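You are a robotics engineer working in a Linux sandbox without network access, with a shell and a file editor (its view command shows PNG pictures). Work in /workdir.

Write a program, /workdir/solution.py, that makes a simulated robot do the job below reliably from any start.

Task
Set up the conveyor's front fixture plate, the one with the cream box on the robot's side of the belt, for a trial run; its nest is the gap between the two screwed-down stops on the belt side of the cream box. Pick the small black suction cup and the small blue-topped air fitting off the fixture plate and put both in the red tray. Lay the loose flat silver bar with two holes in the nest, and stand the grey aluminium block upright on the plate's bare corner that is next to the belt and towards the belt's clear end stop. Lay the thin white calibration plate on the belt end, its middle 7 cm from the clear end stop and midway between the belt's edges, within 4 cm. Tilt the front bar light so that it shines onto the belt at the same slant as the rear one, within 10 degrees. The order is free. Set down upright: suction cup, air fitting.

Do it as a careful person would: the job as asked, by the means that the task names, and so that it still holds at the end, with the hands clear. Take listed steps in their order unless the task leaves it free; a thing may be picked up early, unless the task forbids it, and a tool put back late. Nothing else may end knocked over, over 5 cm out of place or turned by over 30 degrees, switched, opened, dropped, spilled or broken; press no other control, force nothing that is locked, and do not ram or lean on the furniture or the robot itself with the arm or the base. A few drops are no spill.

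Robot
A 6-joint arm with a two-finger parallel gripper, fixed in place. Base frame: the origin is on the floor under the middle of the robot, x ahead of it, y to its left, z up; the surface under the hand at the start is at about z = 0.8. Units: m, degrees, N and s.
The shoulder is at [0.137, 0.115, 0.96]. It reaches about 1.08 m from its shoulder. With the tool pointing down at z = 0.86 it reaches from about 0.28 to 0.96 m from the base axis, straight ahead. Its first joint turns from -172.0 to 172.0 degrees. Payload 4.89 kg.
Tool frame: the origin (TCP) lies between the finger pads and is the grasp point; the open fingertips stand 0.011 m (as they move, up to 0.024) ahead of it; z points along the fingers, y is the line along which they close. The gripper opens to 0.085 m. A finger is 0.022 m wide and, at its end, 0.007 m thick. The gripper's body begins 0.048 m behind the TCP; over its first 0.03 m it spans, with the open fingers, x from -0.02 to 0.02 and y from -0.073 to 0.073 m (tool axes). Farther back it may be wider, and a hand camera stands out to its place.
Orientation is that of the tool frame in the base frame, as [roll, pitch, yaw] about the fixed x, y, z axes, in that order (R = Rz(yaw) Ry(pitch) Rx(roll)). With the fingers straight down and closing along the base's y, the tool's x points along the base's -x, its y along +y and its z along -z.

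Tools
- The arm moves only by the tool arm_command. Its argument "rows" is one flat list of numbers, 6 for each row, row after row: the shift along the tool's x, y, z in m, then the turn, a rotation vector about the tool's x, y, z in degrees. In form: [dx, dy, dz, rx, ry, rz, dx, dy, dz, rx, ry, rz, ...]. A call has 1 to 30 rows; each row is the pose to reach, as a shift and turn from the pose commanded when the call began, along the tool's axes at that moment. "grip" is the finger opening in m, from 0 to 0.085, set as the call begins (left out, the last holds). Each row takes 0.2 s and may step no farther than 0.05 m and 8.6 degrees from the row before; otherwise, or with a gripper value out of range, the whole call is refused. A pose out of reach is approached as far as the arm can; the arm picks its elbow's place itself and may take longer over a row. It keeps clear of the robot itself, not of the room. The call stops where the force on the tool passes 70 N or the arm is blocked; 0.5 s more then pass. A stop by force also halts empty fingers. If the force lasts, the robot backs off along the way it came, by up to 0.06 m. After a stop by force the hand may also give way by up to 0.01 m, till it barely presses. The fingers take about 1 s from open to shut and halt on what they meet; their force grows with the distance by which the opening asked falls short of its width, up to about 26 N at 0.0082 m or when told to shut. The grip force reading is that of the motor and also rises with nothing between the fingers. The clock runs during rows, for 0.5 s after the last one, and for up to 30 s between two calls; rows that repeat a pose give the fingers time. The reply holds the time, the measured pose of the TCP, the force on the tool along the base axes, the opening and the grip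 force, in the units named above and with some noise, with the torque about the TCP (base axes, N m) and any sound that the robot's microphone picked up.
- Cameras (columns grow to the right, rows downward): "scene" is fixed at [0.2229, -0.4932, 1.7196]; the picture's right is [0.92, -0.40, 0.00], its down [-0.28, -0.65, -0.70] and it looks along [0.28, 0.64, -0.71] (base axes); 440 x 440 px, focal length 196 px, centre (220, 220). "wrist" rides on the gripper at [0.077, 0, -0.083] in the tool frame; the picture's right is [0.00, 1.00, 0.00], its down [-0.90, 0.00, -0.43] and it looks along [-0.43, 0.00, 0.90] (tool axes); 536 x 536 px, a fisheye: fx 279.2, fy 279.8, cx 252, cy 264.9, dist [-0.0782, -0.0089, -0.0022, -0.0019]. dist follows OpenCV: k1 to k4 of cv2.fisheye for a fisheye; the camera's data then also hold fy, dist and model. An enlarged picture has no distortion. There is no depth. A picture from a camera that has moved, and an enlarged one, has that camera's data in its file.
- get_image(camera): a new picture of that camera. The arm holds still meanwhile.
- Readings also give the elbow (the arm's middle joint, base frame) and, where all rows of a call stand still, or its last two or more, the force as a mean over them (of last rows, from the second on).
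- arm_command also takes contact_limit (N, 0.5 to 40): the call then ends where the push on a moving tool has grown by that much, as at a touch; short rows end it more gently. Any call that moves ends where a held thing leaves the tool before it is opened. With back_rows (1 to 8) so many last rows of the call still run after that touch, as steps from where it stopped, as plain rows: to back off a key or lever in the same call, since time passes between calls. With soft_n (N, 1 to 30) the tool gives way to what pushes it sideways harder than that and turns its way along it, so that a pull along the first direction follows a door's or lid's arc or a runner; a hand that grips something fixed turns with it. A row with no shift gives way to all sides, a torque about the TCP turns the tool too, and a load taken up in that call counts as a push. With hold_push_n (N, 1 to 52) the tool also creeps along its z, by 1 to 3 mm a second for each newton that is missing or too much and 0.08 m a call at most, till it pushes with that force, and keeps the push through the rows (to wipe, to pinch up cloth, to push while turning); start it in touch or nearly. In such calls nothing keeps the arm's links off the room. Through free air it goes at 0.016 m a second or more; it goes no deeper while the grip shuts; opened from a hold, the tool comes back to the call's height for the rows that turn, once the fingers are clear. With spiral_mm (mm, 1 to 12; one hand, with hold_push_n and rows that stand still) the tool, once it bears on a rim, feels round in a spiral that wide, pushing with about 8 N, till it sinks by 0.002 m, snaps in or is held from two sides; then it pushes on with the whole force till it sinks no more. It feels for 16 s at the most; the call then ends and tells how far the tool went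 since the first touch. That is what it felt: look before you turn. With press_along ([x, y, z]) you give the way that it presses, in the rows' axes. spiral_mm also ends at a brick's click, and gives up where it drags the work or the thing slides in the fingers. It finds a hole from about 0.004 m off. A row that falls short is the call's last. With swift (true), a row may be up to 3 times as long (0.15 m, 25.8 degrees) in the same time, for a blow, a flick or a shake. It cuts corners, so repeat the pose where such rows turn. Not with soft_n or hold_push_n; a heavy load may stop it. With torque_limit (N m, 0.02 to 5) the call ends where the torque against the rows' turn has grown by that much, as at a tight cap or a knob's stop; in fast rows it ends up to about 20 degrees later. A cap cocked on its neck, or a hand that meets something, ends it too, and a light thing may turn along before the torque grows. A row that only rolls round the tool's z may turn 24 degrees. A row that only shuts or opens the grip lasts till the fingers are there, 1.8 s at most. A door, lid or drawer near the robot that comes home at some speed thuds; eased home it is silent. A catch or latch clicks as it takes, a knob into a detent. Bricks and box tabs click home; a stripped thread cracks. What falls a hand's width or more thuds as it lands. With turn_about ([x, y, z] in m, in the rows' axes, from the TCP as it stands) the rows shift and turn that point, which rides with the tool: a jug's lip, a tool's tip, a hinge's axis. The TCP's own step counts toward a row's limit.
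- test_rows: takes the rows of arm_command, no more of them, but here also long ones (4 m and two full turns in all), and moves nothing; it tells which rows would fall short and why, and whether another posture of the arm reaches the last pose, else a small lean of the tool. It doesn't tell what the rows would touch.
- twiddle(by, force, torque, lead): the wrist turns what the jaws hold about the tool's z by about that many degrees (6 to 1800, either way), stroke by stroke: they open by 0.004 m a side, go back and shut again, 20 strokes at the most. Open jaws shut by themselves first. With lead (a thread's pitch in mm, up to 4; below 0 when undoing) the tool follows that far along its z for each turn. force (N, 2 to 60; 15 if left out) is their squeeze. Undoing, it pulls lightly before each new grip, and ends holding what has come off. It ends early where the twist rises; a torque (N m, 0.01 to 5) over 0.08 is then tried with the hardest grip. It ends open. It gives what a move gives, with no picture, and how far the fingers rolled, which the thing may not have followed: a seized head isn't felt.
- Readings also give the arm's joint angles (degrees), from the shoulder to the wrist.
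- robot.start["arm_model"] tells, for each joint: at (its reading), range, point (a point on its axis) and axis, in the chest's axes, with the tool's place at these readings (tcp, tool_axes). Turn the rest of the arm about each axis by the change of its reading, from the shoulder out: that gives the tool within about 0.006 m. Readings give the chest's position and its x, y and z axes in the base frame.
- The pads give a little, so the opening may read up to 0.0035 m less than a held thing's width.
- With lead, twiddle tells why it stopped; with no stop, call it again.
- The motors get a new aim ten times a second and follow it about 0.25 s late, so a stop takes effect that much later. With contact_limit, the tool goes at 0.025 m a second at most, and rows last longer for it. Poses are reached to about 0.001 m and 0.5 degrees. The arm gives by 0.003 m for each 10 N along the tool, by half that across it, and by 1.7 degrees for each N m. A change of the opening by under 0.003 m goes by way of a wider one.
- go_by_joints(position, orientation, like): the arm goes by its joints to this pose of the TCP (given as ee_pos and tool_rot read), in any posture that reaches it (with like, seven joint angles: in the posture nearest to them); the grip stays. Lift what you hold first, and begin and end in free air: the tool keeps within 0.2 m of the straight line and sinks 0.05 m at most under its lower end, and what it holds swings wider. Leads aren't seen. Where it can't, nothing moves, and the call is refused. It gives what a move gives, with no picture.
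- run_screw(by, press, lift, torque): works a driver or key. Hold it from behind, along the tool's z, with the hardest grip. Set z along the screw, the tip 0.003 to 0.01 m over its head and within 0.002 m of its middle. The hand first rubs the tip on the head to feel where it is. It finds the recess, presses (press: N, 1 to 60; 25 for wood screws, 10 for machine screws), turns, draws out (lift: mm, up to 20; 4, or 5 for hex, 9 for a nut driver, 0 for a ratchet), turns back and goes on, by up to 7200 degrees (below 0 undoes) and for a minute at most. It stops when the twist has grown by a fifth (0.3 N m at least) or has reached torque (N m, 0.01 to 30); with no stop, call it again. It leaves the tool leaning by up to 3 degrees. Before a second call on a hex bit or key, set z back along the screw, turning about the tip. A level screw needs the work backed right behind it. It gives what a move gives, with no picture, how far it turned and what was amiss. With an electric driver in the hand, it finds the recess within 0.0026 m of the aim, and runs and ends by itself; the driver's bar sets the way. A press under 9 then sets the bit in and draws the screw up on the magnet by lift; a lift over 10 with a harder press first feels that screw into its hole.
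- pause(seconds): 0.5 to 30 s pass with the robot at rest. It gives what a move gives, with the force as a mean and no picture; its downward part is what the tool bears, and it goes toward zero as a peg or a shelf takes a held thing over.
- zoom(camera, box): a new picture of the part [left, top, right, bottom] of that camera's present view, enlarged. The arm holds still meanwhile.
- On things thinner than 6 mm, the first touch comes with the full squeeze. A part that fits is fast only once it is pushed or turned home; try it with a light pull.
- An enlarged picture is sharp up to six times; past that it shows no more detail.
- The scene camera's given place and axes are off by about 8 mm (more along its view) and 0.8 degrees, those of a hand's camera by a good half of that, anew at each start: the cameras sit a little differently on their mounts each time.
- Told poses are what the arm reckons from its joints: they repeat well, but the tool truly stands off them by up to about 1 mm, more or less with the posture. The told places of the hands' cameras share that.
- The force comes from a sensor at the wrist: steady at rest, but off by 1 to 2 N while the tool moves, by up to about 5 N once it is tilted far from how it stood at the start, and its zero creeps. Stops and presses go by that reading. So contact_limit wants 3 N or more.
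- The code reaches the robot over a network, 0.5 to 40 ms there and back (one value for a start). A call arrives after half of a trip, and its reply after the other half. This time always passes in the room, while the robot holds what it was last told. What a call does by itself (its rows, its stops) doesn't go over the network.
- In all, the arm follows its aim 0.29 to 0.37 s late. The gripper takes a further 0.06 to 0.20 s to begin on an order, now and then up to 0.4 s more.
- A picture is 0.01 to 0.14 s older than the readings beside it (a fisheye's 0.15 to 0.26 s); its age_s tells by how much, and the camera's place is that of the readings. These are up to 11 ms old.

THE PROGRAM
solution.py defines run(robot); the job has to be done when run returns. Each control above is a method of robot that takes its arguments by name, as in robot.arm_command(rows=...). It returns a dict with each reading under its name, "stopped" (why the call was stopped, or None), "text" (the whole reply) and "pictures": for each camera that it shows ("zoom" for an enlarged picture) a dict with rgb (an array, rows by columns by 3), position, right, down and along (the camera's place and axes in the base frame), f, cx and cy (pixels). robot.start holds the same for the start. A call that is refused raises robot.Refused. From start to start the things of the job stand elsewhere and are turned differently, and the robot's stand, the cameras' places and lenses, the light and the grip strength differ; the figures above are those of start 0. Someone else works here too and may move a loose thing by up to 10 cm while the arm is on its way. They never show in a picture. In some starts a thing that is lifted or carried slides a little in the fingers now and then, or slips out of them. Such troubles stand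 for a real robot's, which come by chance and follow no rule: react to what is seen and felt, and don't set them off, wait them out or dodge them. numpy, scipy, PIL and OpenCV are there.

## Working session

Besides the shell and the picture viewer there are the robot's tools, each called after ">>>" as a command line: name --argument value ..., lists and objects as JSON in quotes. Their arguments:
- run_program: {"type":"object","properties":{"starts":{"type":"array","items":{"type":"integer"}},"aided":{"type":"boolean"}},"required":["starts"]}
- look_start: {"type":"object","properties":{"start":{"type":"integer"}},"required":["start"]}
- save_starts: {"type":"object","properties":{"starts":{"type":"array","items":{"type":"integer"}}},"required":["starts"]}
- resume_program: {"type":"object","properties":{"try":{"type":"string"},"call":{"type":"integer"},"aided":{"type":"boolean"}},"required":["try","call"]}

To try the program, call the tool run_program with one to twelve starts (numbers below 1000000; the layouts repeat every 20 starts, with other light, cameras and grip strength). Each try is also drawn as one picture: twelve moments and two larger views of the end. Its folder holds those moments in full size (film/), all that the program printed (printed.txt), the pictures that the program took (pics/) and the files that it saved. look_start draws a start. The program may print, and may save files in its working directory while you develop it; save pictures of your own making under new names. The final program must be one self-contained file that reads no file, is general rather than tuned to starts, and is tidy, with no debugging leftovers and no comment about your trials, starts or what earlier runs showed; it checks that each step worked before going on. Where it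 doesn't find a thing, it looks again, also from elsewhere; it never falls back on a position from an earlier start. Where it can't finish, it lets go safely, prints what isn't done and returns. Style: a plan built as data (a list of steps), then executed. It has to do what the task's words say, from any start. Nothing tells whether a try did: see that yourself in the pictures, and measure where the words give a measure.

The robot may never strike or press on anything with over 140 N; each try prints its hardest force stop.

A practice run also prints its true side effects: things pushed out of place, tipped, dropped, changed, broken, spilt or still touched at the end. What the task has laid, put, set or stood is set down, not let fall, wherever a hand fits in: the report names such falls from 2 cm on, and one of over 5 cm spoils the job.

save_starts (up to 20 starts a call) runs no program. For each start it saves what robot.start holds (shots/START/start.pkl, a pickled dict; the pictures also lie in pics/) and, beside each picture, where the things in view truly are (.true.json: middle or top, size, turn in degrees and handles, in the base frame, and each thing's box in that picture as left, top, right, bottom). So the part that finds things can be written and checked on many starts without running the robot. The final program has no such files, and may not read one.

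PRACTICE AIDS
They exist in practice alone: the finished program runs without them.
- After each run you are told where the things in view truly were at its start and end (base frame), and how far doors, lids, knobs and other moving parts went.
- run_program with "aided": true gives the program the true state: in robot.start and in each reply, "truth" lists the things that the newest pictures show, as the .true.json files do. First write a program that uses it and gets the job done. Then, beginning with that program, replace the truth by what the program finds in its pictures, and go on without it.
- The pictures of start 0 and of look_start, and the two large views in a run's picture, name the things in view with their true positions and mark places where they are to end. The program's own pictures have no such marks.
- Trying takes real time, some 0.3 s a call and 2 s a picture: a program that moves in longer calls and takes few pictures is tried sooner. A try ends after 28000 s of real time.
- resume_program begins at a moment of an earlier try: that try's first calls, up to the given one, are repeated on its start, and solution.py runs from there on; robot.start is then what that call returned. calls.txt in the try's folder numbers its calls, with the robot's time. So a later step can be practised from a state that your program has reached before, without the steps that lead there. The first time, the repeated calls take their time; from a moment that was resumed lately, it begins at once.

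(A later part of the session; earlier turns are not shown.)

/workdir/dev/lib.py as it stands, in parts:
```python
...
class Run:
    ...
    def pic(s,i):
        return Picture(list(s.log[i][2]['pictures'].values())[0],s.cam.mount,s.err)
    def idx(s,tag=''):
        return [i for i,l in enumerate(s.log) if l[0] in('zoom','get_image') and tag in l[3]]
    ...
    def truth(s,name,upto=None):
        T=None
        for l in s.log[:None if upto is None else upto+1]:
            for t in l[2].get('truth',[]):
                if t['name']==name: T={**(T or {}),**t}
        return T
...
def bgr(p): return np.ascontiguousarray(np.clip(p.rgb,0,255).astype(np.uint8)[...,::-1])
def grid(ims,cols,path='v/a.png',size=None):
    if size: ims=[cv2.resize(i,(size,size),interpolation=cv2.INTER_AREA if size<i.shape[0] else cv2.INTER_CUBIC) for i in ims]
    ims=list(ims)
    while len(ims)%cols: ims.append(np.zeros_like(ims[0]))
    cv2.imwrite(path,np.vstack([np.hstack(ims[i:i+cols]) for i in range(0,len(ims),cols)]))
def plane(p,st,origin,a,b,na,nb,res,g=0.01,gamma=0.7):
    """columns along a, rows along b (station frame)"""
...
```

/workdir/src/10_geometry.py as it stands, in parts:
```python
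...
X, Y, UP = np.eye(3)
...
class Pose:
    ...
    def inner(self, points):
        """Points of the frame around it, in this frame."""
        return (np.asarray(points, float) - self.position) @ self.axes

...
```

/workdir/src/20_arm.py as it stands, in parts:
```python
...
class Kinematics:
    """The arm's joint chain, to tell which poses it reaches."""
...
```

>>> run_program --starts '[21,22,23,24,25,26]' --aided true

```text
start 21: the program ran to its end; ended at 296 s after 152 calls; force stops 0; side effects: none; picture: runs/009_start21/film.png
truly, at the start (base frame, m): reject tray top [0.47, 0.368, 0.802], turned -155.0 degrees; push-in air fitting middle [0.809, -0.12, 1.06], turned -93.0 degrees; aluminium sample block middle [0.381, 0.053, 0.823], turned 178.0 degrees; front fixture plate corner top [0.78, -0.112, 1.05], turned -90.0 degrees; front bar light middle [0.856, 0.407, 1.113], turned to 5.0 degrees (shut 0.0, open 75.0); spare stop block middle [0.5, -0.026, 0.804], turned -90.0 degrees; front fixture nest top [0.79, 0.008, 1.052], turned -90.0 degrees; dotted calibration plate middle [0.365, -0.121, 0.802], turned -89.0 degrees; belt end top [0.936, -0.155, 1.017], turned -90.0 degrees
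truly, at the end (base frame, m): spare suction cup middle [0.497, 0.38, 0.816], turned -95.0 degrees; reject tray top [0.47, 0.368, 0.802], turned -155.0 degrees; push-in air fitting middle [0.443, 0.354, 0.814], turned -53.0 degrees; aluminium sample block middle [0.786, -0.116, 1.073], turned 180.0 degrees; front fixture plate corner top [0.78, -0.112, 1.05], turned -90.0 degrees; front bar light middle [0.856, 0.407, 1.113], turned to 40.7 degrees (shut 0.0, open 75.0); spare stop block middle [0.502, -0.028, 0.804], turned -89.0 degrees; front fixture nest top [0.79, 0.008, 1.052], turned -90.0 degrees; dotted calibration plate middle [0.365, -0.121, 0.802], turned -89.0 degrees; belt end top [0.936, -0.155, 1.017], turned -90.0 degrees
truly, parts that move: front bar light turns from 0 (shut) to 75 (open) degrees: 5 at the start, 5 to 40.8 on the way, 40.7 at the end; front fixture plate slides from 0 (shut) to 932 (open) mm: 0 at the start, 0 to 0 on the way, 0 at the end; front drag chain bend slides from 0 (shut) to 468 (open) mm: 0 at the start, 0 to 0 on the way, 0 at the end; rear board pusher slides from 0 (shut) to 92 (open) mm: 0 at the start, 0 to 0 on the way, 0 at the end; rear fixture plate slides from 0 (shut) to 932 (open) mm: 0 at the start, 0 to 0 on the way, 0 at the end; belt start button slides from 0 (shut) to 3 (open) mm: -0 at the start, -0 to -0 on the way, -0 at the end; main switch turns from 0 (shut) to 90 (open) degrees: 90 at the start, 90 to 90 on the way, 90 at the end; belt stop button slides from 0 (shut) to 3 (open) mm: -0 at the start, -0 to -0 on the way, -0 at the end
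Setback in 'lay the calibration plate on the belt end': there is no room to take the calibration plate
Setback in 'lay the calibration plate on the belt end': there is no room to take the calibration plate
Setback in 'lay the calibration plate on the belt end': there is no room to take the calibration plate
Setback in 'lay the silver bar in the nest': there is no room to set the silver bar down
Setback in 'lay the silver bar in the nest': there is no room to set the silver bar down
Setback in 'lay the silver bar in the nest': there is no room to set the silver bar down
lights ((6.0, array([0.8582, 0.4049, 1.1108])), (40.0, array([1.0379, 0.4048, 1.1097])))
lights ((40.0, array([0.8568, 0.4049, 1.1122])), (40.0, array([1.032 , 0.4048, 1.1125])))
# cpu 9.3 pictures 50

start 22: the program ran to its end; ended at 561 s after 297 calls; force stops 0; side effects: station block tipped; picture: runs/009_start22/film.png
truly, at the start (base frame, m): reject tray top [0.395, 0.219, 0.802], turned -37.0 degrees; push-in air fitting middle [0.758, -0.192, 1.06], turned -9.0 degrees; aluminium sample block middle [0.299, -0.079, 0.823], turned -15.0 degrees; front fixture plate corner top [0.73, -0.212, 1.05], turned -90.0 degrees; front bar light middle [0.806, 0.307, 1.113], turned to 5.0 degrees (shut 0.0, open 75.0); spare stop block middle [0.365, -0.128, 0.804], turned 18.0 degrees; front fixture nest top [0.74, -0.092, 1.052], turned -90.0 degrees; dotted calibration plate middle [0.275, -0.25, 0.802], turned -90.0 degrees; belt end top [0.886, -0.255, 1.017], turned -90.0 degrees
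truly, at the end (base frame, m): spare suction cup middle [0.421, 0.2, 0.816], turned 90.0 degrees; reject tray top [0.395, 0.219, 0.802], turned -37.0 degrees; push-in air fitting middle [0.371, 0.236, 0.814], turned 91.0 degrees; aluminium sample block middle [0.438, -0.129, 0.815], turned -7.0 degrees; front fixture plate corner top [0.73, -0.212, 1.05], turned -90.0 degrees; front bar light middle [0.806, 0.307, 1.113], turned to 40.5 degrees (shut 0.0, open 75.0); spare stop block middle [0.743, -0.093, 1.054], turned 89.0 degrees; front fixture nest top [0.74, -0.092, 1.052], turned -90.0 degrees; dotted calibration plate middle [0.884, -0.246, 1.019], turned -90.0 degrees; belt end top [0.886, -0.255, 1.017], turned -90.0 degrees
truly, parts that move: front bar light turns from 0 (shut) to 75 (open) degrees: 5 at the start, 5 to 40.5 on the way, 40.5 at the end; front fixture plate slides from 0 (shut) to 932 (open) mm: 0 at the start, 0 to 0 on the way, 0 at the end; front drag chain bend slides from 0 (shut) to 468 (open) mm: 0 at the start, 0 to 0 on the way, 0 at the end; rear board pusher slides from 0 (shut) to 92 (open) mm: 0 at the start, 0 to 0 on the way, 0 at the end; rear fixture plate slides from 0 (shut) to 932 (open) mm: 0 at the start, 0 to 0 on the way, 0 at the end; rear drag chain bend slides from 0 (shut) to 468 (open) mm: 0 at the start, 0 to 0 on the way, 0 at the end; belt start button slides from 0 (shut) to 3 (open) mm: -0 at the start, -0 to -0 on the way, -0 at the end; main switch turns from 0 (shut) to 90 (open) degrees: 90 at the start, 90 to 90 on the way, 90 at the end
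# 77 STOP stopped in row 23: the held thing left the tool; the commanded pose is now the measured one [0.4346, -0.2981, 1.1487] 0.0256
# 77 heard: thud
Setback in 'lay the calibration plate on the belt end': stopped in row 23: the held thing left the tool; the commanded pose is now the measured one
# 113 STOP stopped in row 24: the held thing left the tool; the commanded pose is now the measured one [0.5717, -0.1267, 1.1582] 0.0
# 113 heard: thud
Setback in 'lay the silver bar in the nest': stopped in row 24: the held thing left the tool; the commanded pose is now the measured one
Setback in 'lay the silver bar in the nest': not to be seen: silver bar
Setback in 'lay the silver bar in the nest': the silver bar doesn't show in a close look
# 221 STOP stopped in row 30: the held thing left the tool; the commanded pose is now the measured one [0.6935, -0.2015, 1.1719] 0.0
# 221 heard: thud
Setback in 'stand the aluminium block on the bare corner': stopped in row 30: the held thing left the tool; the commanded pose is now the measured one
Setback in 'stand the aluminium block on the bare corner': not to be seen: aluminium block
Setback in 'stand the aluminium block on the bare corner': not to be seen: aluminium block
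lights ((5.0, array([0.8057, 0.3071, 1.1134])), (40.0, array([0.9833, 0.3075, 1.1131])))
lights ((39.0, array([0.8057, 0.3071, 1.1131])), (41.0, array([0.9851, 0.3075, 1.1127])))
# cpu 31.3 pictures 127

start 23: the program ran to its end; ended at 456 s after 240 calls; force stops 0; side effects: none; picture: runs/009_start23/film.png
truly, at the start (base frame, m): reject tray top [0.437, 0.216, 0.802], turned -175.0 degrees; push-in air fitting middle [0.735, -0.139, 1.06], turned -12.0 degrees; aluminium sample block middle [0.43, 0.047, 0.823], turned -87.0 degrees; front fixture plate corner top [0.73, -0.162, 1.05], turned -90.0 degrees; front bar light middle [0.806, 0.357, 1.113], turned to 5.0 degrees (shut 0.0, open 75.0); spare stop block middle [0.407, -0.082, 0.804], turned -20.0 degrees; front fixture nest top [0.74, -0.042, 1.052], turned -90.0 degrees; dotted calibration plate middle [0.275, -0.2, 0.802], turned -90.0 degrees; belt end top [0.886, -0.205, 1.017], turned -90.0 degrees
truly, at the end (base frame, m): spare suction cup middle [0.468, 0.218, 0.816], turned 76.0 degrees; reject tray top [0.437, 0.216, 0.802], turned -175.0 degrees; push-in air fitting middle [0.407, 0.212, 0.814], turned 69.0 degrees; aluminium sample block middle [0.735, -0.165, 1.073], turned -90.0 degrees; front fixture plate corner top [0.73, -0.162, 1.05], turned -90.0 degrees; front bar light middle [0.806, 0.357, 1.113], turned to 39.6 degrees (shut 0.0, open 75.0); front fixture nest top [0.74, -0.042, 1.052], turned -90.0 degrees; dotted calibration plate middle [0.883, -0.196, 1.019], turned -90.0 degrees; belt end top [0.886, -0.205, 1.017], turned -90.0 degrees
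truly, parts that move: front bar light turns from 0 (shut) to 75 (open) degrees: 5 at the start, 4.9 to 39.6 on the way, 39.6 at the end; front fixture plate slides from 0 (shut) to 932 (open) mm: 0 at the start, 0 to 0 on the way, 0 at the end; front drag chain bend slides from 0 (shut) to 468 (open) mm: 0 at the start, 0 to 0 on the way, 0 at the end; rear board pusher slides from 0 (shut) to 92 (open) mm: 0 at the start, 0 to 0 on the way, 0 at the end; rear fixture plate slides from 0 (shut) to 932 (open) mm: 0 at the start, 0 to 0 on the way, 0 at the end; belt start button slides from 0 (shut) to 3 (open) mm: -0 at the start, -0 to -0 on the way, -0 at the end; main switch turns from 0 (shut) to 90 (open) degrees: 90 at the start, 90 to 90 on the way, 90 at the end; belt stop button slides from 0 (shut) to 3 (open) mm: -0 at the start, -0 to -0 on the way, -0 at the end
Setback in 'stand the air fitting in the red tray': the fingers missed the air fitting
Setback in 'stand the aluminium block on the bare corner': the aluminium block doesn't show in a close look
Setback in 'stand the aluminium block on the bare corner': the aluminium block doesn't show in a close look
lights ((5.0, array([0.8052, 0.3568, 1.1124])), (40.0, array([0.9818, 0.3569, 1.1117])))
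lights ((39.0, array([0.8055, 0.3568, 1.1121])), (41.0, array([0.9818, 0.3569, 1.1121])))
# cpu 16.2 pictures 96

start 24: the program ran to its end; ended at 425 s after 216 calls; force stops 0; side effects: none; picture: runs/009_start24/film.png
truly, at the start (base frame, m): reject tray top [0.294, 0.126, 0.802], turned -178.0 degrees; push-in air fitting middle [0.751, -0.201, 1.06], turned -38.0 degrees; aluminium sample block middle [0.401, -0.036, 0.823], turned 84.0 degrees; front fixture plate corner top [0.73, -0.212, 1.05], turned -90.0 degrees; front bar light middle [0.806, 0.307, 1.113], turned to 5.0 degrees (shut 0.0, open 75.0); spare stop block middle [0.428, -0.197, 0.804], turned 128.0 degrees; front fixture nest top [0.74, -0.092, 1.052], turned -90.0 degrees; dotted calibration plate middle [0.306, -0.234, 0.802], turned 0.0 degrees; belt end top [0.886, -0.255, 1.017], turned -90.0 degrees; front fixture plate middle [0.69, -0.101, 1.0], slid to 0.0 (shut 0.0, open 0.932)
truly, at the end (base frame, m): spare suction cup middle [0.324, 0.119, 0.816], turned 48.0 degrees; reject tray top [0.294, 0.121, 0.802], turned 180.0 degrees; push-in air fitting middle [0.36, 0.08, 0.814], turned -41.0 degrees; aluminium sample block middle [0.401, -0.036, 0.823], turned 84.0 degrees; front fixture plate corner top [0.73, -0.212, 1.05], turned -90.0 degrees; front bar light middle [0.806, 0.307, 1.113], turned to 39.6 degrees (shut 0.0, open 75.0); spare stop block middle [0.743, -0.091, 1.054], turned 90.0 degrees; front fixture nest top [0.74, -0.092, 1.052], turned -90.0 degrees; dotted calibration plate middle [0.883, -0.247, 1.019], turned -90.0 degrees; belt end top [0.886, -0.255, 1.017], turned -90.0 degrees; front fixture plate middle [0.69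, -0.101, 1.0], slid to 0.0 (shut 0.0, open 0.932)
truly, parts that move: front bar light turns from 0 (shut) to 75 (open) degrees: 5 at the start, 5 to 39.6 on the way, 39.6 at the end; front fixture plate slides from 0 (shut) to 932 (open) mm: 0 at the start, 0 to 0 on the way, 0 at the end; front drag chain bend slides from 0 (shut) to 468 (open) mm: 0 at the start, 0 to 0 on the way, 0 at the end; rear board pusher slides from 0 (shut) to 92 (open) mm: 0 at the start, 0 to 0 on the way, 0 at the end; rear fixture plate slides from 0 (shut) to 932 (open) mm: 0 at the start, 0 to 0 on the way, 0 at the end; rear drag chain bend slides from 0 (shut) to 468 (open) mm: 0 at the start, 0 to 0 on the way, 0 at the end; belt start button slides from 0 (shut) to 3 (open) mm: -0 at the start, -0 to -0 on the way, -0 at the end; main switch turns from 0 (shut) to 90 (open) degrees: 90 at the start, 90 to 90 on the way, 90 at the end
Setback in 'stand the air fitting in the red tray': a place lies out of the arm's reach
Setback in 'stand the air fitting in the red tray': there is no room to take the air fitting
Setback in 'stand the air fitting in the red tray': there is no room to take the air fitting
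Setback in 'stand the aluminium block on the bare corner': the aluminium block doesn't show in a close look
Setback in 'stand the aluminium block on the bare corner': the aluminium block doesn't show in a close look
Setback in 'stand the aluminium block on the bare corner': the aluminium block doesn't show in a close look
lights ((5.0, array([0.8052, 0.3074, 1.1131])), (40.0, array([0.9818, 0.3079, 1.1124])))
lights ((39.0, array([0.8059, 0.3074, 1.112 ])), (40.0, array([0.9825, 0.3079, 1.1117])))
# cpu 18.8 pictures 93

start 25: the program ran to its end; ended at 320 s after 155 calls; force stops 0; side effects: none; picture: runs/009_start25/film.png
truly, at the start (base frame, m): reject tray top [0.27, 0.188, 0.802], turned 115.0 degrees; push-in air fitting middle [0.706, -0.245, 1.06], turned 154.0 degrees; aluminium sample block middle [0.392, -0.064, 0.823], turned 67.0 degrees; front fixture plate corner top [0.73, -0.262, 1.05], turned -90.0 degrees; front bar light middle [0.806, 0.257, 1.113], turned to 5.0 degrees (shut 0.0, open 75.0); spare stop block middle [0.371, -0.167, 0.804], turned -67.0 degrees; dotted calibration plate middle [0.288, -0.249, 0.802], turned -91.0 degrees; belt end top [0.886, -0.305, 1.017], turned -90.0 degrees
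truly, at the end (base frame, m): spare suction cup middle [0.258, 0.217, 0.816], turned -135.0 degrees; reject tray top [0.27, 0.188, 0.802], turned 115.0 degrees; push-in air fitting middle [0.283, 0.163, 0.814], turned -109.0 degrees; aluminium sample block middle [0.736, -0.264, 1.073], turned 90.0 degrees; front fixture plate corner top [0.73, -0.262, 1.05], turned -90.0 degrees; front bar light middle [0.806, 0.257, 1.113], turned to 40.4 degrees (shut 0.0, open 75.0); dotted calibration plate middle [0.884, -0.295, 1.019], turned -90.0 degrees; belt end top [0.886, -0.305, 1.017], turned -90.0 degrees
truly, parts that move: front bar light turns from 0 (shut) to 75 (open) degrees: 5 at the start, 5 to 40.4 on the way, 40.4 at the end; front fixture plate slides from 0 (shut) to 932 (open) mm: 0 at the start, 0 to 0 on the way, 0 at the end; front drag chain bend slides from 0 (shut) to 468 (open) mm: 0 at the start, 0 to 0 on the way, 0 at the end; rear board pusher slides from 0 (shut) to 92 (open) mm: 0 at the start, 0 to 0 on the way, 0 at the end; rear fixture plate slides from 0 (shut) to 932 (open) mm: 0 at the start, 0 to 0 on the way, 0 at the end; rear drag chain bend slides from 0 (shut) to 468 (open) mm: 0 at the start, 0 to 0 on the way, 0 at the end; belt start button slides from 0 (shut) to 3 (open) mm: -0 at the start, -0 to -0 on the way, -0 at the end; main switch turns from 0 (shut) to 90 (open) degrees: 90 at the start, 90 to 90 on the way, 90 at the end
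# 113 STOP stopped in row 12: the held thing left the tool; the commanded pose is now the measured one [0.3906, -0.0623, 1.1172] 0.0
# 113 heard: thud
Setback in 'stand the aluminium block on the bare corner': stopped in row 12: the held thing left the tool; the commanded pose is now the measured one
lights ((5.0, array([0.8065, 0.258 , 1.1117])), (40.0, array([0.9824, 0.2581, 1.1113])))
lights ((39.0, array([0.8068, 0.258 , 1.111 ])), (40.0, array([0.9827, 0.2581, 1.111 ])))
# cpu 10.9 pictures 51

start 26: the program ran to its end; ended at 337 s after 157 calls; force stops 0; side effects: none; picture: runs/009_start26/film.png
truly, at the start (base frame, m): reject tray top [0.284, 0.328, 0.802], turned -163.0 degrees; aluminium sample block middle [0.431, 0.005, 0.823], turned -111.0 degrees; front fixture plate corner top [0.73, -0.162, 1.05], turned -90.0 degrees; front bar light middle [0.806, 0.357, 1.113], turned to 5.0 degrees (shut 0.0, open 75.0); spare stop block middle [0.308, -0.123, 0.804], turned 92.0 degrees; front fixture nest top [0.74, -0.042, 1.052], turned -90.0 degrees; dotted calibration plate middle [0.275, -0.2, 0.802], turned -90.0 degrees; belt end top [0.886, -0.205, 1.017], turned -90.0 degrees
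truly, at the end (base frame, m): spare suction cup middle [0.312, 0.336, 0.816], turned 55.0 degrees; reject tray top [0.284, 0.328, 0.802], turned -163.0 degrees; aluminium sample block middle [0.736, -0.165, 1.073], turned -90.0 degrees; front fixture plate corner top [0.73, -0.162, 1.05], turned -90.0 degrees; front bar light middle [0.806, 0.357, 1.113], turned to 39.9 degrees (shut 0.0, open 75.0); spare stop block middle [0.744, -0.041, 1.054], turned 90.0 degrees; front fixture nest top [0.74, -0.042, 1.052], turned -90.0 degrees; dotted calibration plate middle [0.882, -0.197, 1.019], turned -90.0 degrees; belt end top [0.886, -0.205, 1.017], turned -90.0 degrees
truly, parts that move: front bar light turns from 0 (shut) to 75 (open) degrees: 5 at the start, 4.9 to 39.9 on the way, 39.9 at the end; front fixture plate slides from 0 (shut) to 932 (open) mm: 0 at the start, 0 to 0 on the way, 0 at the end; front drag chain bend slides from 0 (shut) to 468 (open) mm: 0 at the start, 0 to 0 on the way, 0 at the end; rear board pusher slides from 0 (shut) to 92 (open) mm: 0 at the start, 0 to 0 on the way, 0 at the end; rear fixture plate slides from 0 (shut) to 932 (open) mm: 0 at the start, 0 to 0 on the way, 0 at the end; belt start button slides from 0 (shut) to 3 (open) mm: -0 at the start, -0 to -0 on the way, -0 at the end; main switch turns from 0 (shut) to 90 (open) degrees: 90 at the start, 90 to 90 on the way, 90 at the end; belt stop button slides from 0 (shut) to 3 (open) mm: -0 at the start, -0 to -0 on the way, -0 at the end
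# 77 STOP stopped in row 9: the held thing left the tool; the commanded pose is now the measured one [0.2745, -0.1989, 1.0072] 0.0253
# 77 heard: thud
Setback in 'lay the calibration plate on the belt end': stopped in row 9: the held thing left the tool; the commanded pose is now the measured one
lights ((5.0, array([0.8043, 0.3581, 1.1115])), (40.0, array([0.9802, 0.3591, 1.1104])))
lights ((37.0, array([0.8047, 0.3581, 1.1108])), (40.0, array([0.9816, 0.3591, 1.1104])))
# cpu 12.3 pictures 51
```

View /workdir/runs/008_start0/film/11_511s.png

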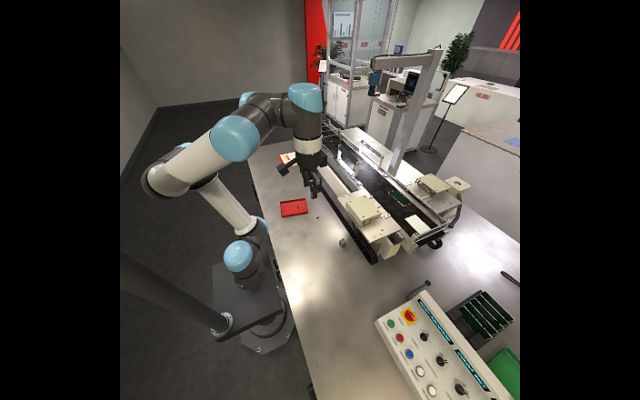

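```bash
cd /workdir
for s in 23 24; do grep -E "aluminium block close" runs/009_start$s/dev.txt | cut -c1-150 | head -8; done; grep -E "silver bar" runs/009_start22/dev.txt | grep -v '\[\] \[\]' | cut -c1-150 | sed -n '4,30p';  grep -E "fitting|grip" runs/009_start23/dev.txt | cut -c1-150 | sed -n '1,22p'; grep -h inhand runs/009*/dev.txt | cut -c1-100
```

```text
21 spot aluminium block close [0.38, 0.35, 0.31] (array([ 0.7463, -0.0748,  1.0499]), 0, np.float64(1.0)) err [ 316.3 -121.8] tilt 0
26 spot aluminium block close [0.6] (array([0.4285, 0.0464, 0.7999]), 3, np.float64(1.0)) err [-1.5 -0.6] tilt 0
117 spot aluminium block close [0.4, 0.4] (array([0.4287, 0.0474, 0.7999]), 4, np.float64(1.0)) err [-1.3  0.4] tilt 0
119 spot aluminium block close [0.39] (array([0.4281, 0.0469, 0.7999]), 3, np.float64(1.0)) err [-1.9 -0.1] tilt 0
122 spot aluminium block close [0.57] (array([0.4293, 0.0468, 0.7999]), 5, np.float64(1.0)) err [-0.7 -0.2] tilt 0
124 spot aluminium block close [0.42] (array([0.4289, 0.0474, 0.7999]), 4, np.float64(1.0)) err [-1.1  0.4] tilt 0
126 spot aluminium block close [0.41] (array([0.4283, 0.0469, 0.7999]), 3, np.float64(1.0)) err [-1.7 -0.1] tilt 0
129 spot aluminium block close [0.57] (array([0.429 , 0.047 , 0.7999]), 5, np.float64(1.0)) err [-1. -0.] tilt 0
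24 spot aluminium block close [0.51] (array([ 0.3995, -0.0357,  0.7999]), 85, np.float64(1.0)) err [-1.5  0.3] tilt 0
108 spot aluminium block close [0.37] (array([ 0.4002, -0.0354,  0.7999]), 85, np.float64(1.0)) err [-0.8  0.6] tilt 0
110 spot aluminium block close [0.37] (array([ 0.3991, -0.0352,  0.7999]), 84, np.float64(1.0)) err [-1.9  0.8] tilt 0
113 spot aluminium block close [0.39] (array([ 0.3996, -0.0355,  0.7999]), 83, np.float64(1.0)) err [-1.4  0.5] tilt 0
116 spot aluminium block close [0.51] (array([ 0.3998, -0.0359,  0.7999]), 83, np.float64(1.0)) err [-1.2  0.1] tilt 0
118 spot aluminium block close [0.36, 0.36] (array([ 0.4002, -0.0354,  0.7999]), 85, np.float64(1.0)) err [-0.8  0.6] tilt 0
120 spot aluminium block close [0.33] (array([ 0.3997, -0.0359,  0.7999]), 84, np.float64(1.0)) err [-1.3  0.1] tilt 0
123 spot aluminium block close [0.38] (array([ 0.3995, -0.0351,  0.7999]), 82, np.float64(1.0)) err [-1.5  0.9] tilt 0
105 spot silver bar close [0.45] (array([ 0.365 , -0.1281,  0.8006]), 108, np.float64(1.0)) err [ 0.  -0.1] tilt 0
105 grasp silver bar [ 0.365  -0.1281  0.8256] [  0.  -0. -72.] 0.035
112 inhand silver bar 0.0192 off [ 0.  -1.   0.5] tilt 0
117 spot silver bar wide [0.46] (array([ 0.4798, -0.1324,  0.8006]), 124, np.float64(1.0)) err [-0.2  0.6] tilt 0
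118 spot silver bar close [0.55] (array([ 0.4803, -0.1324,  0.8006]), 123, np.float64(1.0)) err [0.3 0.6] tilt 0
118 grasp silver bar [ 0.4803 -0.1324  0.8256] [  0.  -0. -57.] 0.035
120 spot silver bar close [0.48] (array([ 0.4799, -0.1331,  0.8006]), 123, np.float64(1.0)) err [-0.1 -0.1] tilt 0
120 grasp silver bar [ 0.4799 -0.1331  0.8256] [  0.  -0. -57.] 0.035
127 inhand silver bar 0.0188 off [ 0.4 -0.8  0.9] tilt 1
130 inhand silver bar 0.0188 off [ 0.7 -1.7  1.8] tilt 0
136 spot silver bar close [0.36, 0.36, 0.32] (array([ 0.7412, -0.0927,  1.0506]), 0, np.float64(1.0)) err [-1.8  0.3] tilt 0
138 spot silver bar close [0.32] (array([ 0.7449, -0.0922,  1.0506]), 1, np.float64(1.0)) err [1.9 0.8] tilt 0
140 spot silver bar wide [0.6] (array([ 0.7429, -0.0924,  1.0506]), -1, np.float64(1.0)) err [-0.1  0.6] tilt 0
141 spot silver bar close [0.33, 0.33] (array([ 0.7415, -0.0926,  1.0506]), -1, np.float64(1.0)) err [-1.5  0.4] tilt 0
143 spot silver bar wide [0.4] (array([ 0.7421, -0.093 ,  1.0506]), -1, np.float64(1.0)) err [-0.9  0. ] tilt 0
144 spot silver bar close [0.41] (array([ 0.7442, -0.0927,  1.0506]), -2, np.float64(1.0)) err [1.2 0.3] tilt 0
146 spot silver bar close [0.38, 0.37] (array([ 0.7449, -0.0927,  1.0506]), 0, np.float64(1.0)) err [1.9 0.3] tilt 0
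148 spot silver bar close [0.31] (array([ 0.7452, -0.0921,  1.0506]), 0, np.float64(1.0)) err [2.2 0.9] tilt 0
150 spot silver bar wide [0.62] (array([ 0.7428, -0.0922,  1.0506]), 0, np.float64(1.0)) err [-0.2  0.8] tilt 0
151 spot silver bar close [0.32, 0.31] (array([ 0.7455, -0.0927,  1.0506]), -1, np.float64(1.0)) err [2.5 0.3] tilt 0
153 spot silver bar wide [0.53] (array([ 0.7426, -0.0933,  1.0506]), -1, np.float64(1.0)) err [-0.4 -0.3] tilt 0
154 spot silver bar close [0.37] (array([ 0.744 , -0.0928,  1.0506]), -1, np.float64(1.0)) err [1.  0.2] tilt 0
178 spot silver bar wide [0.68] (array([ 0.742 , -0.0928,  1.0506]), 0, np.float64(1.0)) err [-1.   0.2] tilt 0
179 spot silver bar close [0.33] (array([ 0.7454, -0.0927,  1.0506]), 0, np.float64(1.0)) err [2.4 0.3] tilt 0
185 spot silver bar wide [0.52] (array([ 0.7426, -0.0934,  1.0506]), -1, np.float64(1.0)) err [-0.4 -0.4] tilt 0
186 spot silver bar close [0.46] (array([ 0.7428, -0.093 ,  1.0506]), -2, np.float64(1.0)) err [-0.2 -0. ] tilt 0
186 grasp silver bar [ 0.7428 -0.093   1.0756] [ 0. -0. -2.] 0.035
19 spot air fitting wide [0.98] (array([ 0.7337, -0.1391,  1.0499]), 0, np.float64(1.0)) err [-1.3 -0.1] tilt 0
20 spot air fitting close [0.98] (array([ 0.7337, -0.1392,  1.0499]), 0, np.float64(1.0)) err [-1.3 -0.2] tilt 0
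31 grip 0.024 0.0244 0.0 [-0.3, 0.3, 0.3] [-0.06, -0.05, 0.0]
34 grip 0.0 0.008 31.6 [0.2, -0.5, 0.1] [0.07, 0.02, 0.01]
43 grip 0.022 0.0216 0.1 [-0.2, -0.1, 0.5] [0.02, -0.01, 0.01]
46 grasp air fitting [ 0.7337 -0.1392  1.0791] [  0.  -0. -90.] 0.03
48 spot air fitting close [0.97] (array([ 0.7337, -0.139 ,  1.0499]), 0, np.float64(1.0)) err [-1.3  0. ] tilt 0
48 grasp air fitting [ 0.7337 -0.139   1.0791] [  0.  -0. -90.] 0.03
49 grip 0.03 0.0296 0.2 [0.3, 0.3, -0.1] [-0.05, 0.06, 0.01]
52 grip 0.0 0.0 25.4 [0.2, -0.3, 0.0] [0.03, 0.04, 0.02]
53 grip 0.014 0.0141 0.1 [0.0, -0.2, -0.1] [0.03, 0.01, 0.01]
54 grasp air fitting [ 0.7337 -0.139   1.0791] [  0.  -0. -90.] 0.03
56 spot air fitting close [] [] 
58 spot air fitting close [] [] 
60 spot air fitting wide [0.95] (array([ 0.6799, -0.1473,  1.0499]), 0, np.float64(1.0)) err [-0.1 -0.3] tilt 0
61 spot air fitting close [1.0] (array([ 0.6798, -0.1472,  1.0499]), 0, np.float64(1.0)) err [-0.2 -0.2] tilt 0
61 grasp air fitting [ 0.6798 -0.1472  1.0791] [  0.  -0. -60.] 0.03
63 spot air fitting close [0.97] (array([ 0.6793, -0.1473,  1.0499]), 0, np.float64(1.0)) err [-0.7 -0.3] tilt 0
63 grasp air fitting [ 0.6793 -0.1473  1.0791] [  0.  -0. -60.] 0.03
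64 grip 0.03 0.03 0.0 [0.1, 0.5, 0.3] [-0.07, 0.02, 0.01]
67 grip 0.0 0.0147 32.0 [0.1, -0.1, 0.9] [0.0, 0.03, 0.01]
69 inhand air fitting 0.0147 off [-0.2 -0.2 -0.7] tilt 0
37 inhand suction cup 0.008 off [ 0.2  1.4 -0.2] tilt 1
42 inhand suction cup 0.008 off [ 0.   0.9 -0.4] tilt 0
56 inhand air fitting 0.0148 off [ 0.1  1.1 -0. ] tilt 0
61 inhand air fitting 0.0148 off [ 0.1  0.8 -0.8] tilt 0
82 inhand silver bar 0.0188 off [-0.1  0.  -0.1] tilt 0
97 inhand silver bar 0.0188 off [-0.4  0.9  0. ] tilt 0
112 inhand silver bar 0.0192 off [-0.4  0.8  0. ] tilt 1
123 inhand aluminium block 0.03 off [-0.5 -0.5 -0.5] tilt 0
126 inhand aluminium block 0.03 off [-0.6  0.3 -0.5] tilt 0
37 inhand suction cup 0.008 off [-0.3 -1.3  0.8] tilt 1
42 inhand suction cup 0.008 off [-0.1 -0.9  0.1] tilt 0
56 inhand air fitting 0.0148 off [-0.8  0.2  0.9] tilt 0
61 inhand air fitting 0.0148 off [ 0.3 -0.  -0.3] tilt 0
76 inhand calibration plate 0.07 off [ 0.6 -0.4  0.5] tilt 1
94 inhand calibration plate 0.07 off [-0.4 -0.5  0.3] tilt 1
97 inhand calibration plate 0.07 off [-1.  -0.3  0.6] tilt 6
112 inhand silver bar 0.0192 off [ 0.  -1.   0.5] tilt 0
127 inhand silver bar 0.0188 off [ 0.4 -0.8  0.9] tilt 1
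130 inhand silver bar 0.0188 off [ 0.7 -1.7  1.8] tilt 0
220 inhand aluminium block 0.03 off [-0.   0.   1.1] tilt 0
36 inhand suction cup 0.008 off [-1.3  0.1  0.1] tilt 0
40 inhand suction cup 0.008 off [-1.4  0.1 -0.2] tilt 1
69 inhand air fitting 0.0147 off [-0.2 -0.2 -0.7] tilt 0
73 inhand air fitting 0.0147 off [-0.  -0.1  0.2] tilt 0
88 inhand calibration plate 0.0699 off [-0.6  0.6  0.1] tilt 0
91 inhand calibration plate 0.0699 off [-0.   0.4  0.4] tilt 5
106 inhand silver bar 0.0189 off [ 0.6 -0.1  1. ] tilt 0
109 inhand silver bar 0.0189 off [ 0.5 -0.   4.3] tilt 1
153 inhand aluminium block 0.03 off [-1.8  0.6  0.3] tilt 0
156 inhand aluminium block 0.03 off [-1.1  0.2  0. ] tilt 0
198 inhand aluminium block 0.03 off [-1.2 -0.2  0.3] tilt 0
200 inhand aluminium block 0.03 off [-1.5  0.5 -0.1] tilt 0
34 inhand suction cup 0.0076 off [-0.8 -0.5 -0.4] tilt 1
39 inhand suction cup 0.0076 off [-1.1 -1.2 -0.3] tilt 1
53 inhand air fitting 0.0149 off [-1.2  1.1 -0.3] tilt 1
76 inhand calibration plate 0.0699 off [-1.7  0.7 -0.1] tilt 0
79 inhand calibration plate 0.0699 off [-1.3 -0.5 -0.1] tilt 6
97 inhand silver bar 0.0189 off [-0.7 -0.   0.6] tilt 1
100 inhand silver bar 0.0189 off [-0.7  0.1  0.7] tilt 0
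36 inhand suction cup 0.0079 off [ 0.7 -0.2 -2.6] tilt 11
41 inhand suction cup 0.0076 off [ 0.4 -0.7 -2.8] tilt 10
56 inhand air fitting 0.0148 off [-1.2  0.6 -0.8] tilt 0
61 inhand air fitting 0.0144 off [-0.8 -0.1  1.5] tilt 0
76 inhand calibration plate 0.0698 off [-0.9  0.3 -0.5] tilt 0
79 inhand calibration plate 0.0698 off [-0.5  0.6 -1.3] tilt 9
95 inhand silver bar 0.0191 off [-0.3 -0.6  0.1] tilt 1
98 inhand silver bar 0.0187 off [-0.1 -0.5 -0.4] tilt 0
112 inhand aluminium block 0.0299 off [-0.9 -0.8 -0.5] tilt 1
126 inhand aluminium block 0.0299 off [-0.1 -0.3 -0.9] tilt 0
129 inhand aluminium block 0.0299 off [ 0.2 -0.3  0.5] tilt 0
36 inhand suction cup 0.008 off [-1.2 -1.5 -0.6] tilt 0
41 inhand suction cup 0.008 off [-1.  -0.4 -0.3] tilt 0
56 inhand air fitting 0.0148 off [-0.7 -0.1 -0.7] tilt 0
61 inhand air fitting 0.0148 off [-0.6 -0.8 -0.5] tilt 0
76 inhand calibration plate 0.0699 off [-1.4 -0.7 -1.3] tilt 0
93 inhand calibration plate 0.0699 off [-0.2 -1.  -0.9] tilt 0
96 inhand calibration plate 0.0699 off [-1.7 -1.  -1. ] tilt 5
111 inhand silver bar 0.0188 off [-0.9 -0.8  0.3] tilt 0
114 inhand silver bar 0.0192 off [-0.4 -0.7  0.8] tilt 3
128 inhand aluminium block 0.03 off [-1.1 -0.3 -1.2] tilt 0
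131 inhand aluminium block 0.03 off [-0.2 -1.2  2.8] tilt 0
```

```bash
cd /workdir && cat > /tmp/a.py <<'E'
exec(open('/workdir/dev/lib.py').read())
ims=[]
for d,ii in (('009_start23',(26,117,119)),('009_start24',(24,108,110)),('009_start22',(105,136,141)),('008_start0',(46,48,230))):
    r=Run('runs/'+d)
    ims+=[bgr(r.pic(i)) for i in ii]
grid(ims,4,size=300)
E
python3 /tmp/a.py
```

```text
(no output)
```

View /workdir/v/a.png

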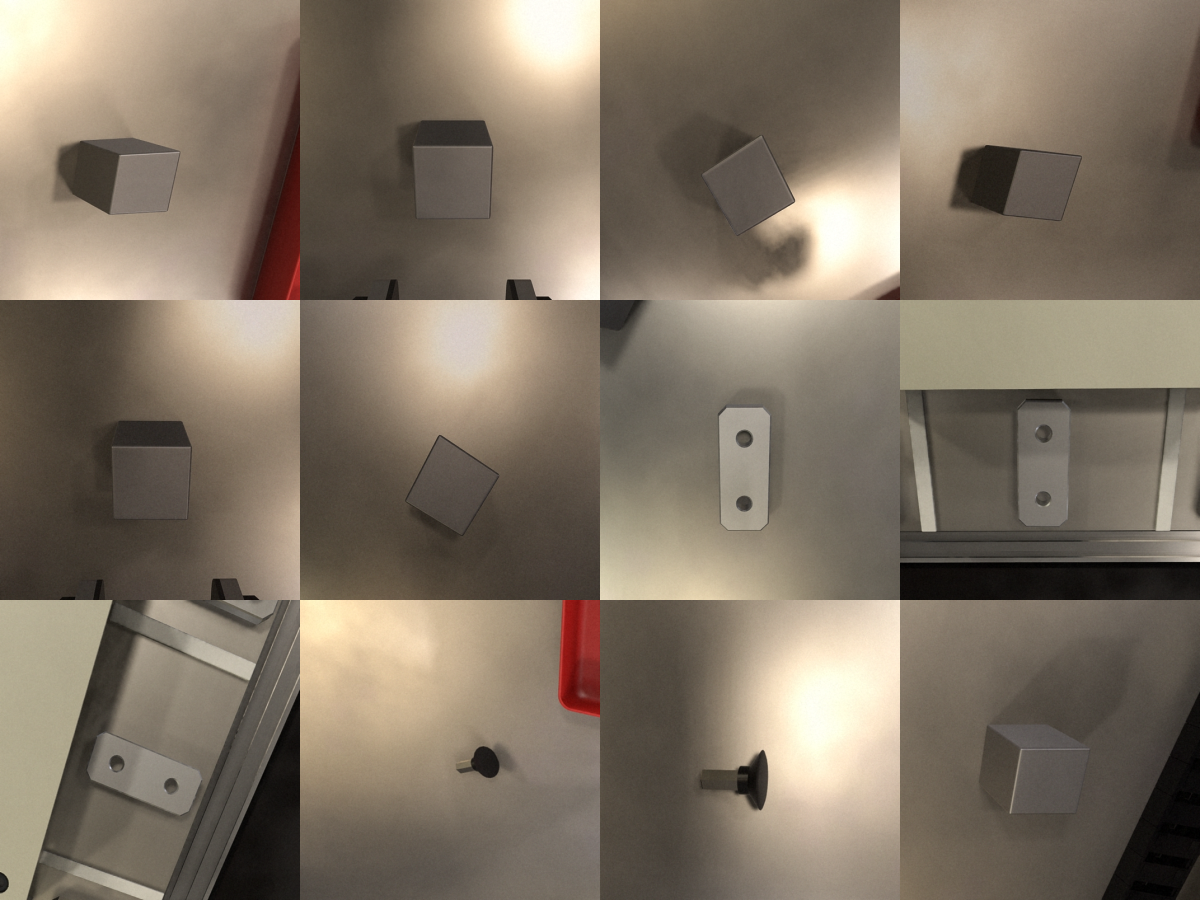

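```bash
cd /workdir && cat > /tmp/a.py <<'E'
exec(open('/workdir/dev/lib.py').read())
r=Run('runs/008_start0')
p,a,r.err=pickle.load(open(r.d+'/cal.pkl','rb')); st=Pose(p,a)
ii=[i for i in r.idx() if r.log[i][0]=='get_image']
for i in ii[:4]+[210,212,214,217,219,221,229]: print(i,st.inner(r.pic(i).camera.position))
a=plane(r.pic(18),st,(-0.25,-0.3,0),Y,X,600,600,0.001,g=0.025)
b=plane(r.pic(22),st,(-0.147,-0.3,0.1),Y,-UP,600,600,0.001,g=0.025)
c=plane(r.pic(229),st,(-0.147,-0.3,0.1),Y,-UP,600,600,0.001,g=0.025)
sc=cv2.imread('start0/pics/000_scene.png'); print(sc.shape)
grid([a,b],2)
E
python3 /tmp/a.py
```

```text
2 [-0.1445 -0.0129  0.3166]
18 [-0.0104 -0.0619  0.2267]
22 [-0.3748 -0.0826  0.0877]
27 [-0.3748  0.2185  0.1174]
210 [ 0.0387 -0.0877  0.2346]
212 [-0.3754 -0.0803  0.0871]
214 [-0.3625 -0.2436  0.1173]
217 [-0.4207 -0.0558  0.0268]
219 [-0.3746  0.2183  0.1167]
221 [-0.3349  0.448   0.157 ]
229 [-0.3026  0.054   0.0569]
(440, 440, 3)
```

View /workdir/v/a.png

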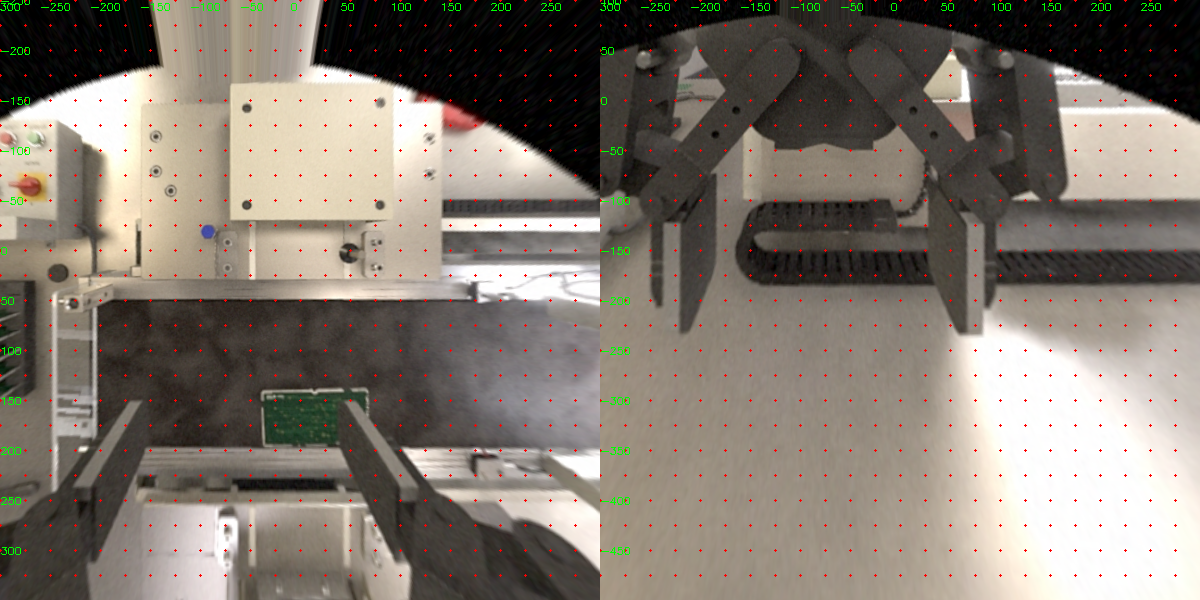

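```bash
cd /workdir && cat > /tmp/a.py <<'E'
exec(open('/workdir/dev/lib.py').read())
r=Run('runs/008_start0')
print(r.truth('spare suction cup')); print(r.truth('push-in air fitting'))
print(Run('runs/009_start22').truth('aluminium sample block'))
k=Kinematics(r.start)
print(k.home,k.limits.tolist()); print(k.points); print(k.axes); print(k.tool.position)
print(sorted({t['name'] for l in r.log for t in l[2].get('truth',[])}))
E
python3 /tmp/a.py; grep -E "release|grasp" runs/009_start21/dev.txt | sed -n '5,14p'
```

```text
{'name': 'spare suction cup', 'centre': [0.522, 0.184, 0.807], 'size': [0.021, 0.02, 0.024], 'yaw': -166.0, 'tilt': 104, 'foot_top_z': [0.794, 0.819]}
{'name': 'push-in air fitting', 'centre': [0.433, 0.328, 0.814], 'size': [0.015, 0.015, 0.021], 'yaw': 142.0, 'tilt': 0, 'foot_top_z': [0.804, 0.825]}
{'name': 'aluminium sample block', 'centre': [0.438, -0.129, 0.815], 'size': [0.03, 0.03, 0.046], 'yaw': -7.0, 'tilt': 90, 'foot_top_z': [0.8, 0.83]}
[-33.92 -18.75  77.97  59.21  90.   -33.89] [[-164.0, 164.0], [-89.0, 106.0], [14.0, 158.0], [-60.0, 267.0], [-164.0, 164.0], [-169.0, 169.0]]
[[ 0.0601 -0.      0.96  ]
 [ 0.1371  0.1145  0.96  ]
 [-0.0494  0.0821  1.3624]
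 [ 0.2301 -0.1059  1.563 ]
 [ 0.301  -0.0006  1.563 ]
 [ 0.3839 -0.0564  1.463 ]]
[[ 0.      0.      1.    ]
 [ 0.5583  0.8297  0.    ]
 [ 0.5583  0.8297  0.    ]
 [-0.5583 -0.8297  0.    ]
 [-0.8297  0.5583  0.0001]
 [ 0.      0.0001 -1.    ]]
[ 0.3839 -0.0564  1.321 ]
['aluminium sample block', 'belt end', 'belt speed dial', 'belt start button', 'belt stop button', 'circuit board', 'dotted calibration plate', 'driver drawer', 'front bar light', 'front board pusher', 'front drag chain bend', 'front fixture nest', 'front fixture plate', 'front fixture plate corner', 'inspect button', 'main switch', 'push-in air fitting', 'rear bar light', 'rear board pusher', 'rear drag chain bend', 'rear fixture plate', 'reject tray', 'right switch cupboard door', 'spare stop block', 'spare suction cup']
50 grasp air fitting [ 0.8089 -0.1216  1.0789] [  0.  -0. -15.] 0.03
59 release [0.4439 0.3532 0.8017] [0.4441 0.3531 0.8315] [ 0.  0. 25.]
73 grasp silver bar [ 0.4993 -0.0279  0.8247] [ 0. -0.  0.] 0.035
75 grasp silver bar [ 0.4996 -0.0275  0.8247] [ 0. -0.  1.] 0.035
88 grasp silver bar [ 0.5014 -0.0279  0.8247] [ 0. -0.  1.] 0.035
90 grasp silver bar [ 0.5015 -0.0281  0.8247] [ 0. -0.  1.] 0.035
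103 grasp silver bar [ 0.5018 -0.0285  0.8247] [ 0. -0.  2.] 0.035
105 grasp silver bar [ 0.5013 -0.029   0.8247] [ 0. -0.  1.] 0.035
115 grasp aluminium block [0.3813 0.0512 0.8422] [ 0. -0. -0.] 0.046
117 grasp aluminium block [0.3811 0.0518 0.8422] [ 0. -0. -0.] 0.046
```

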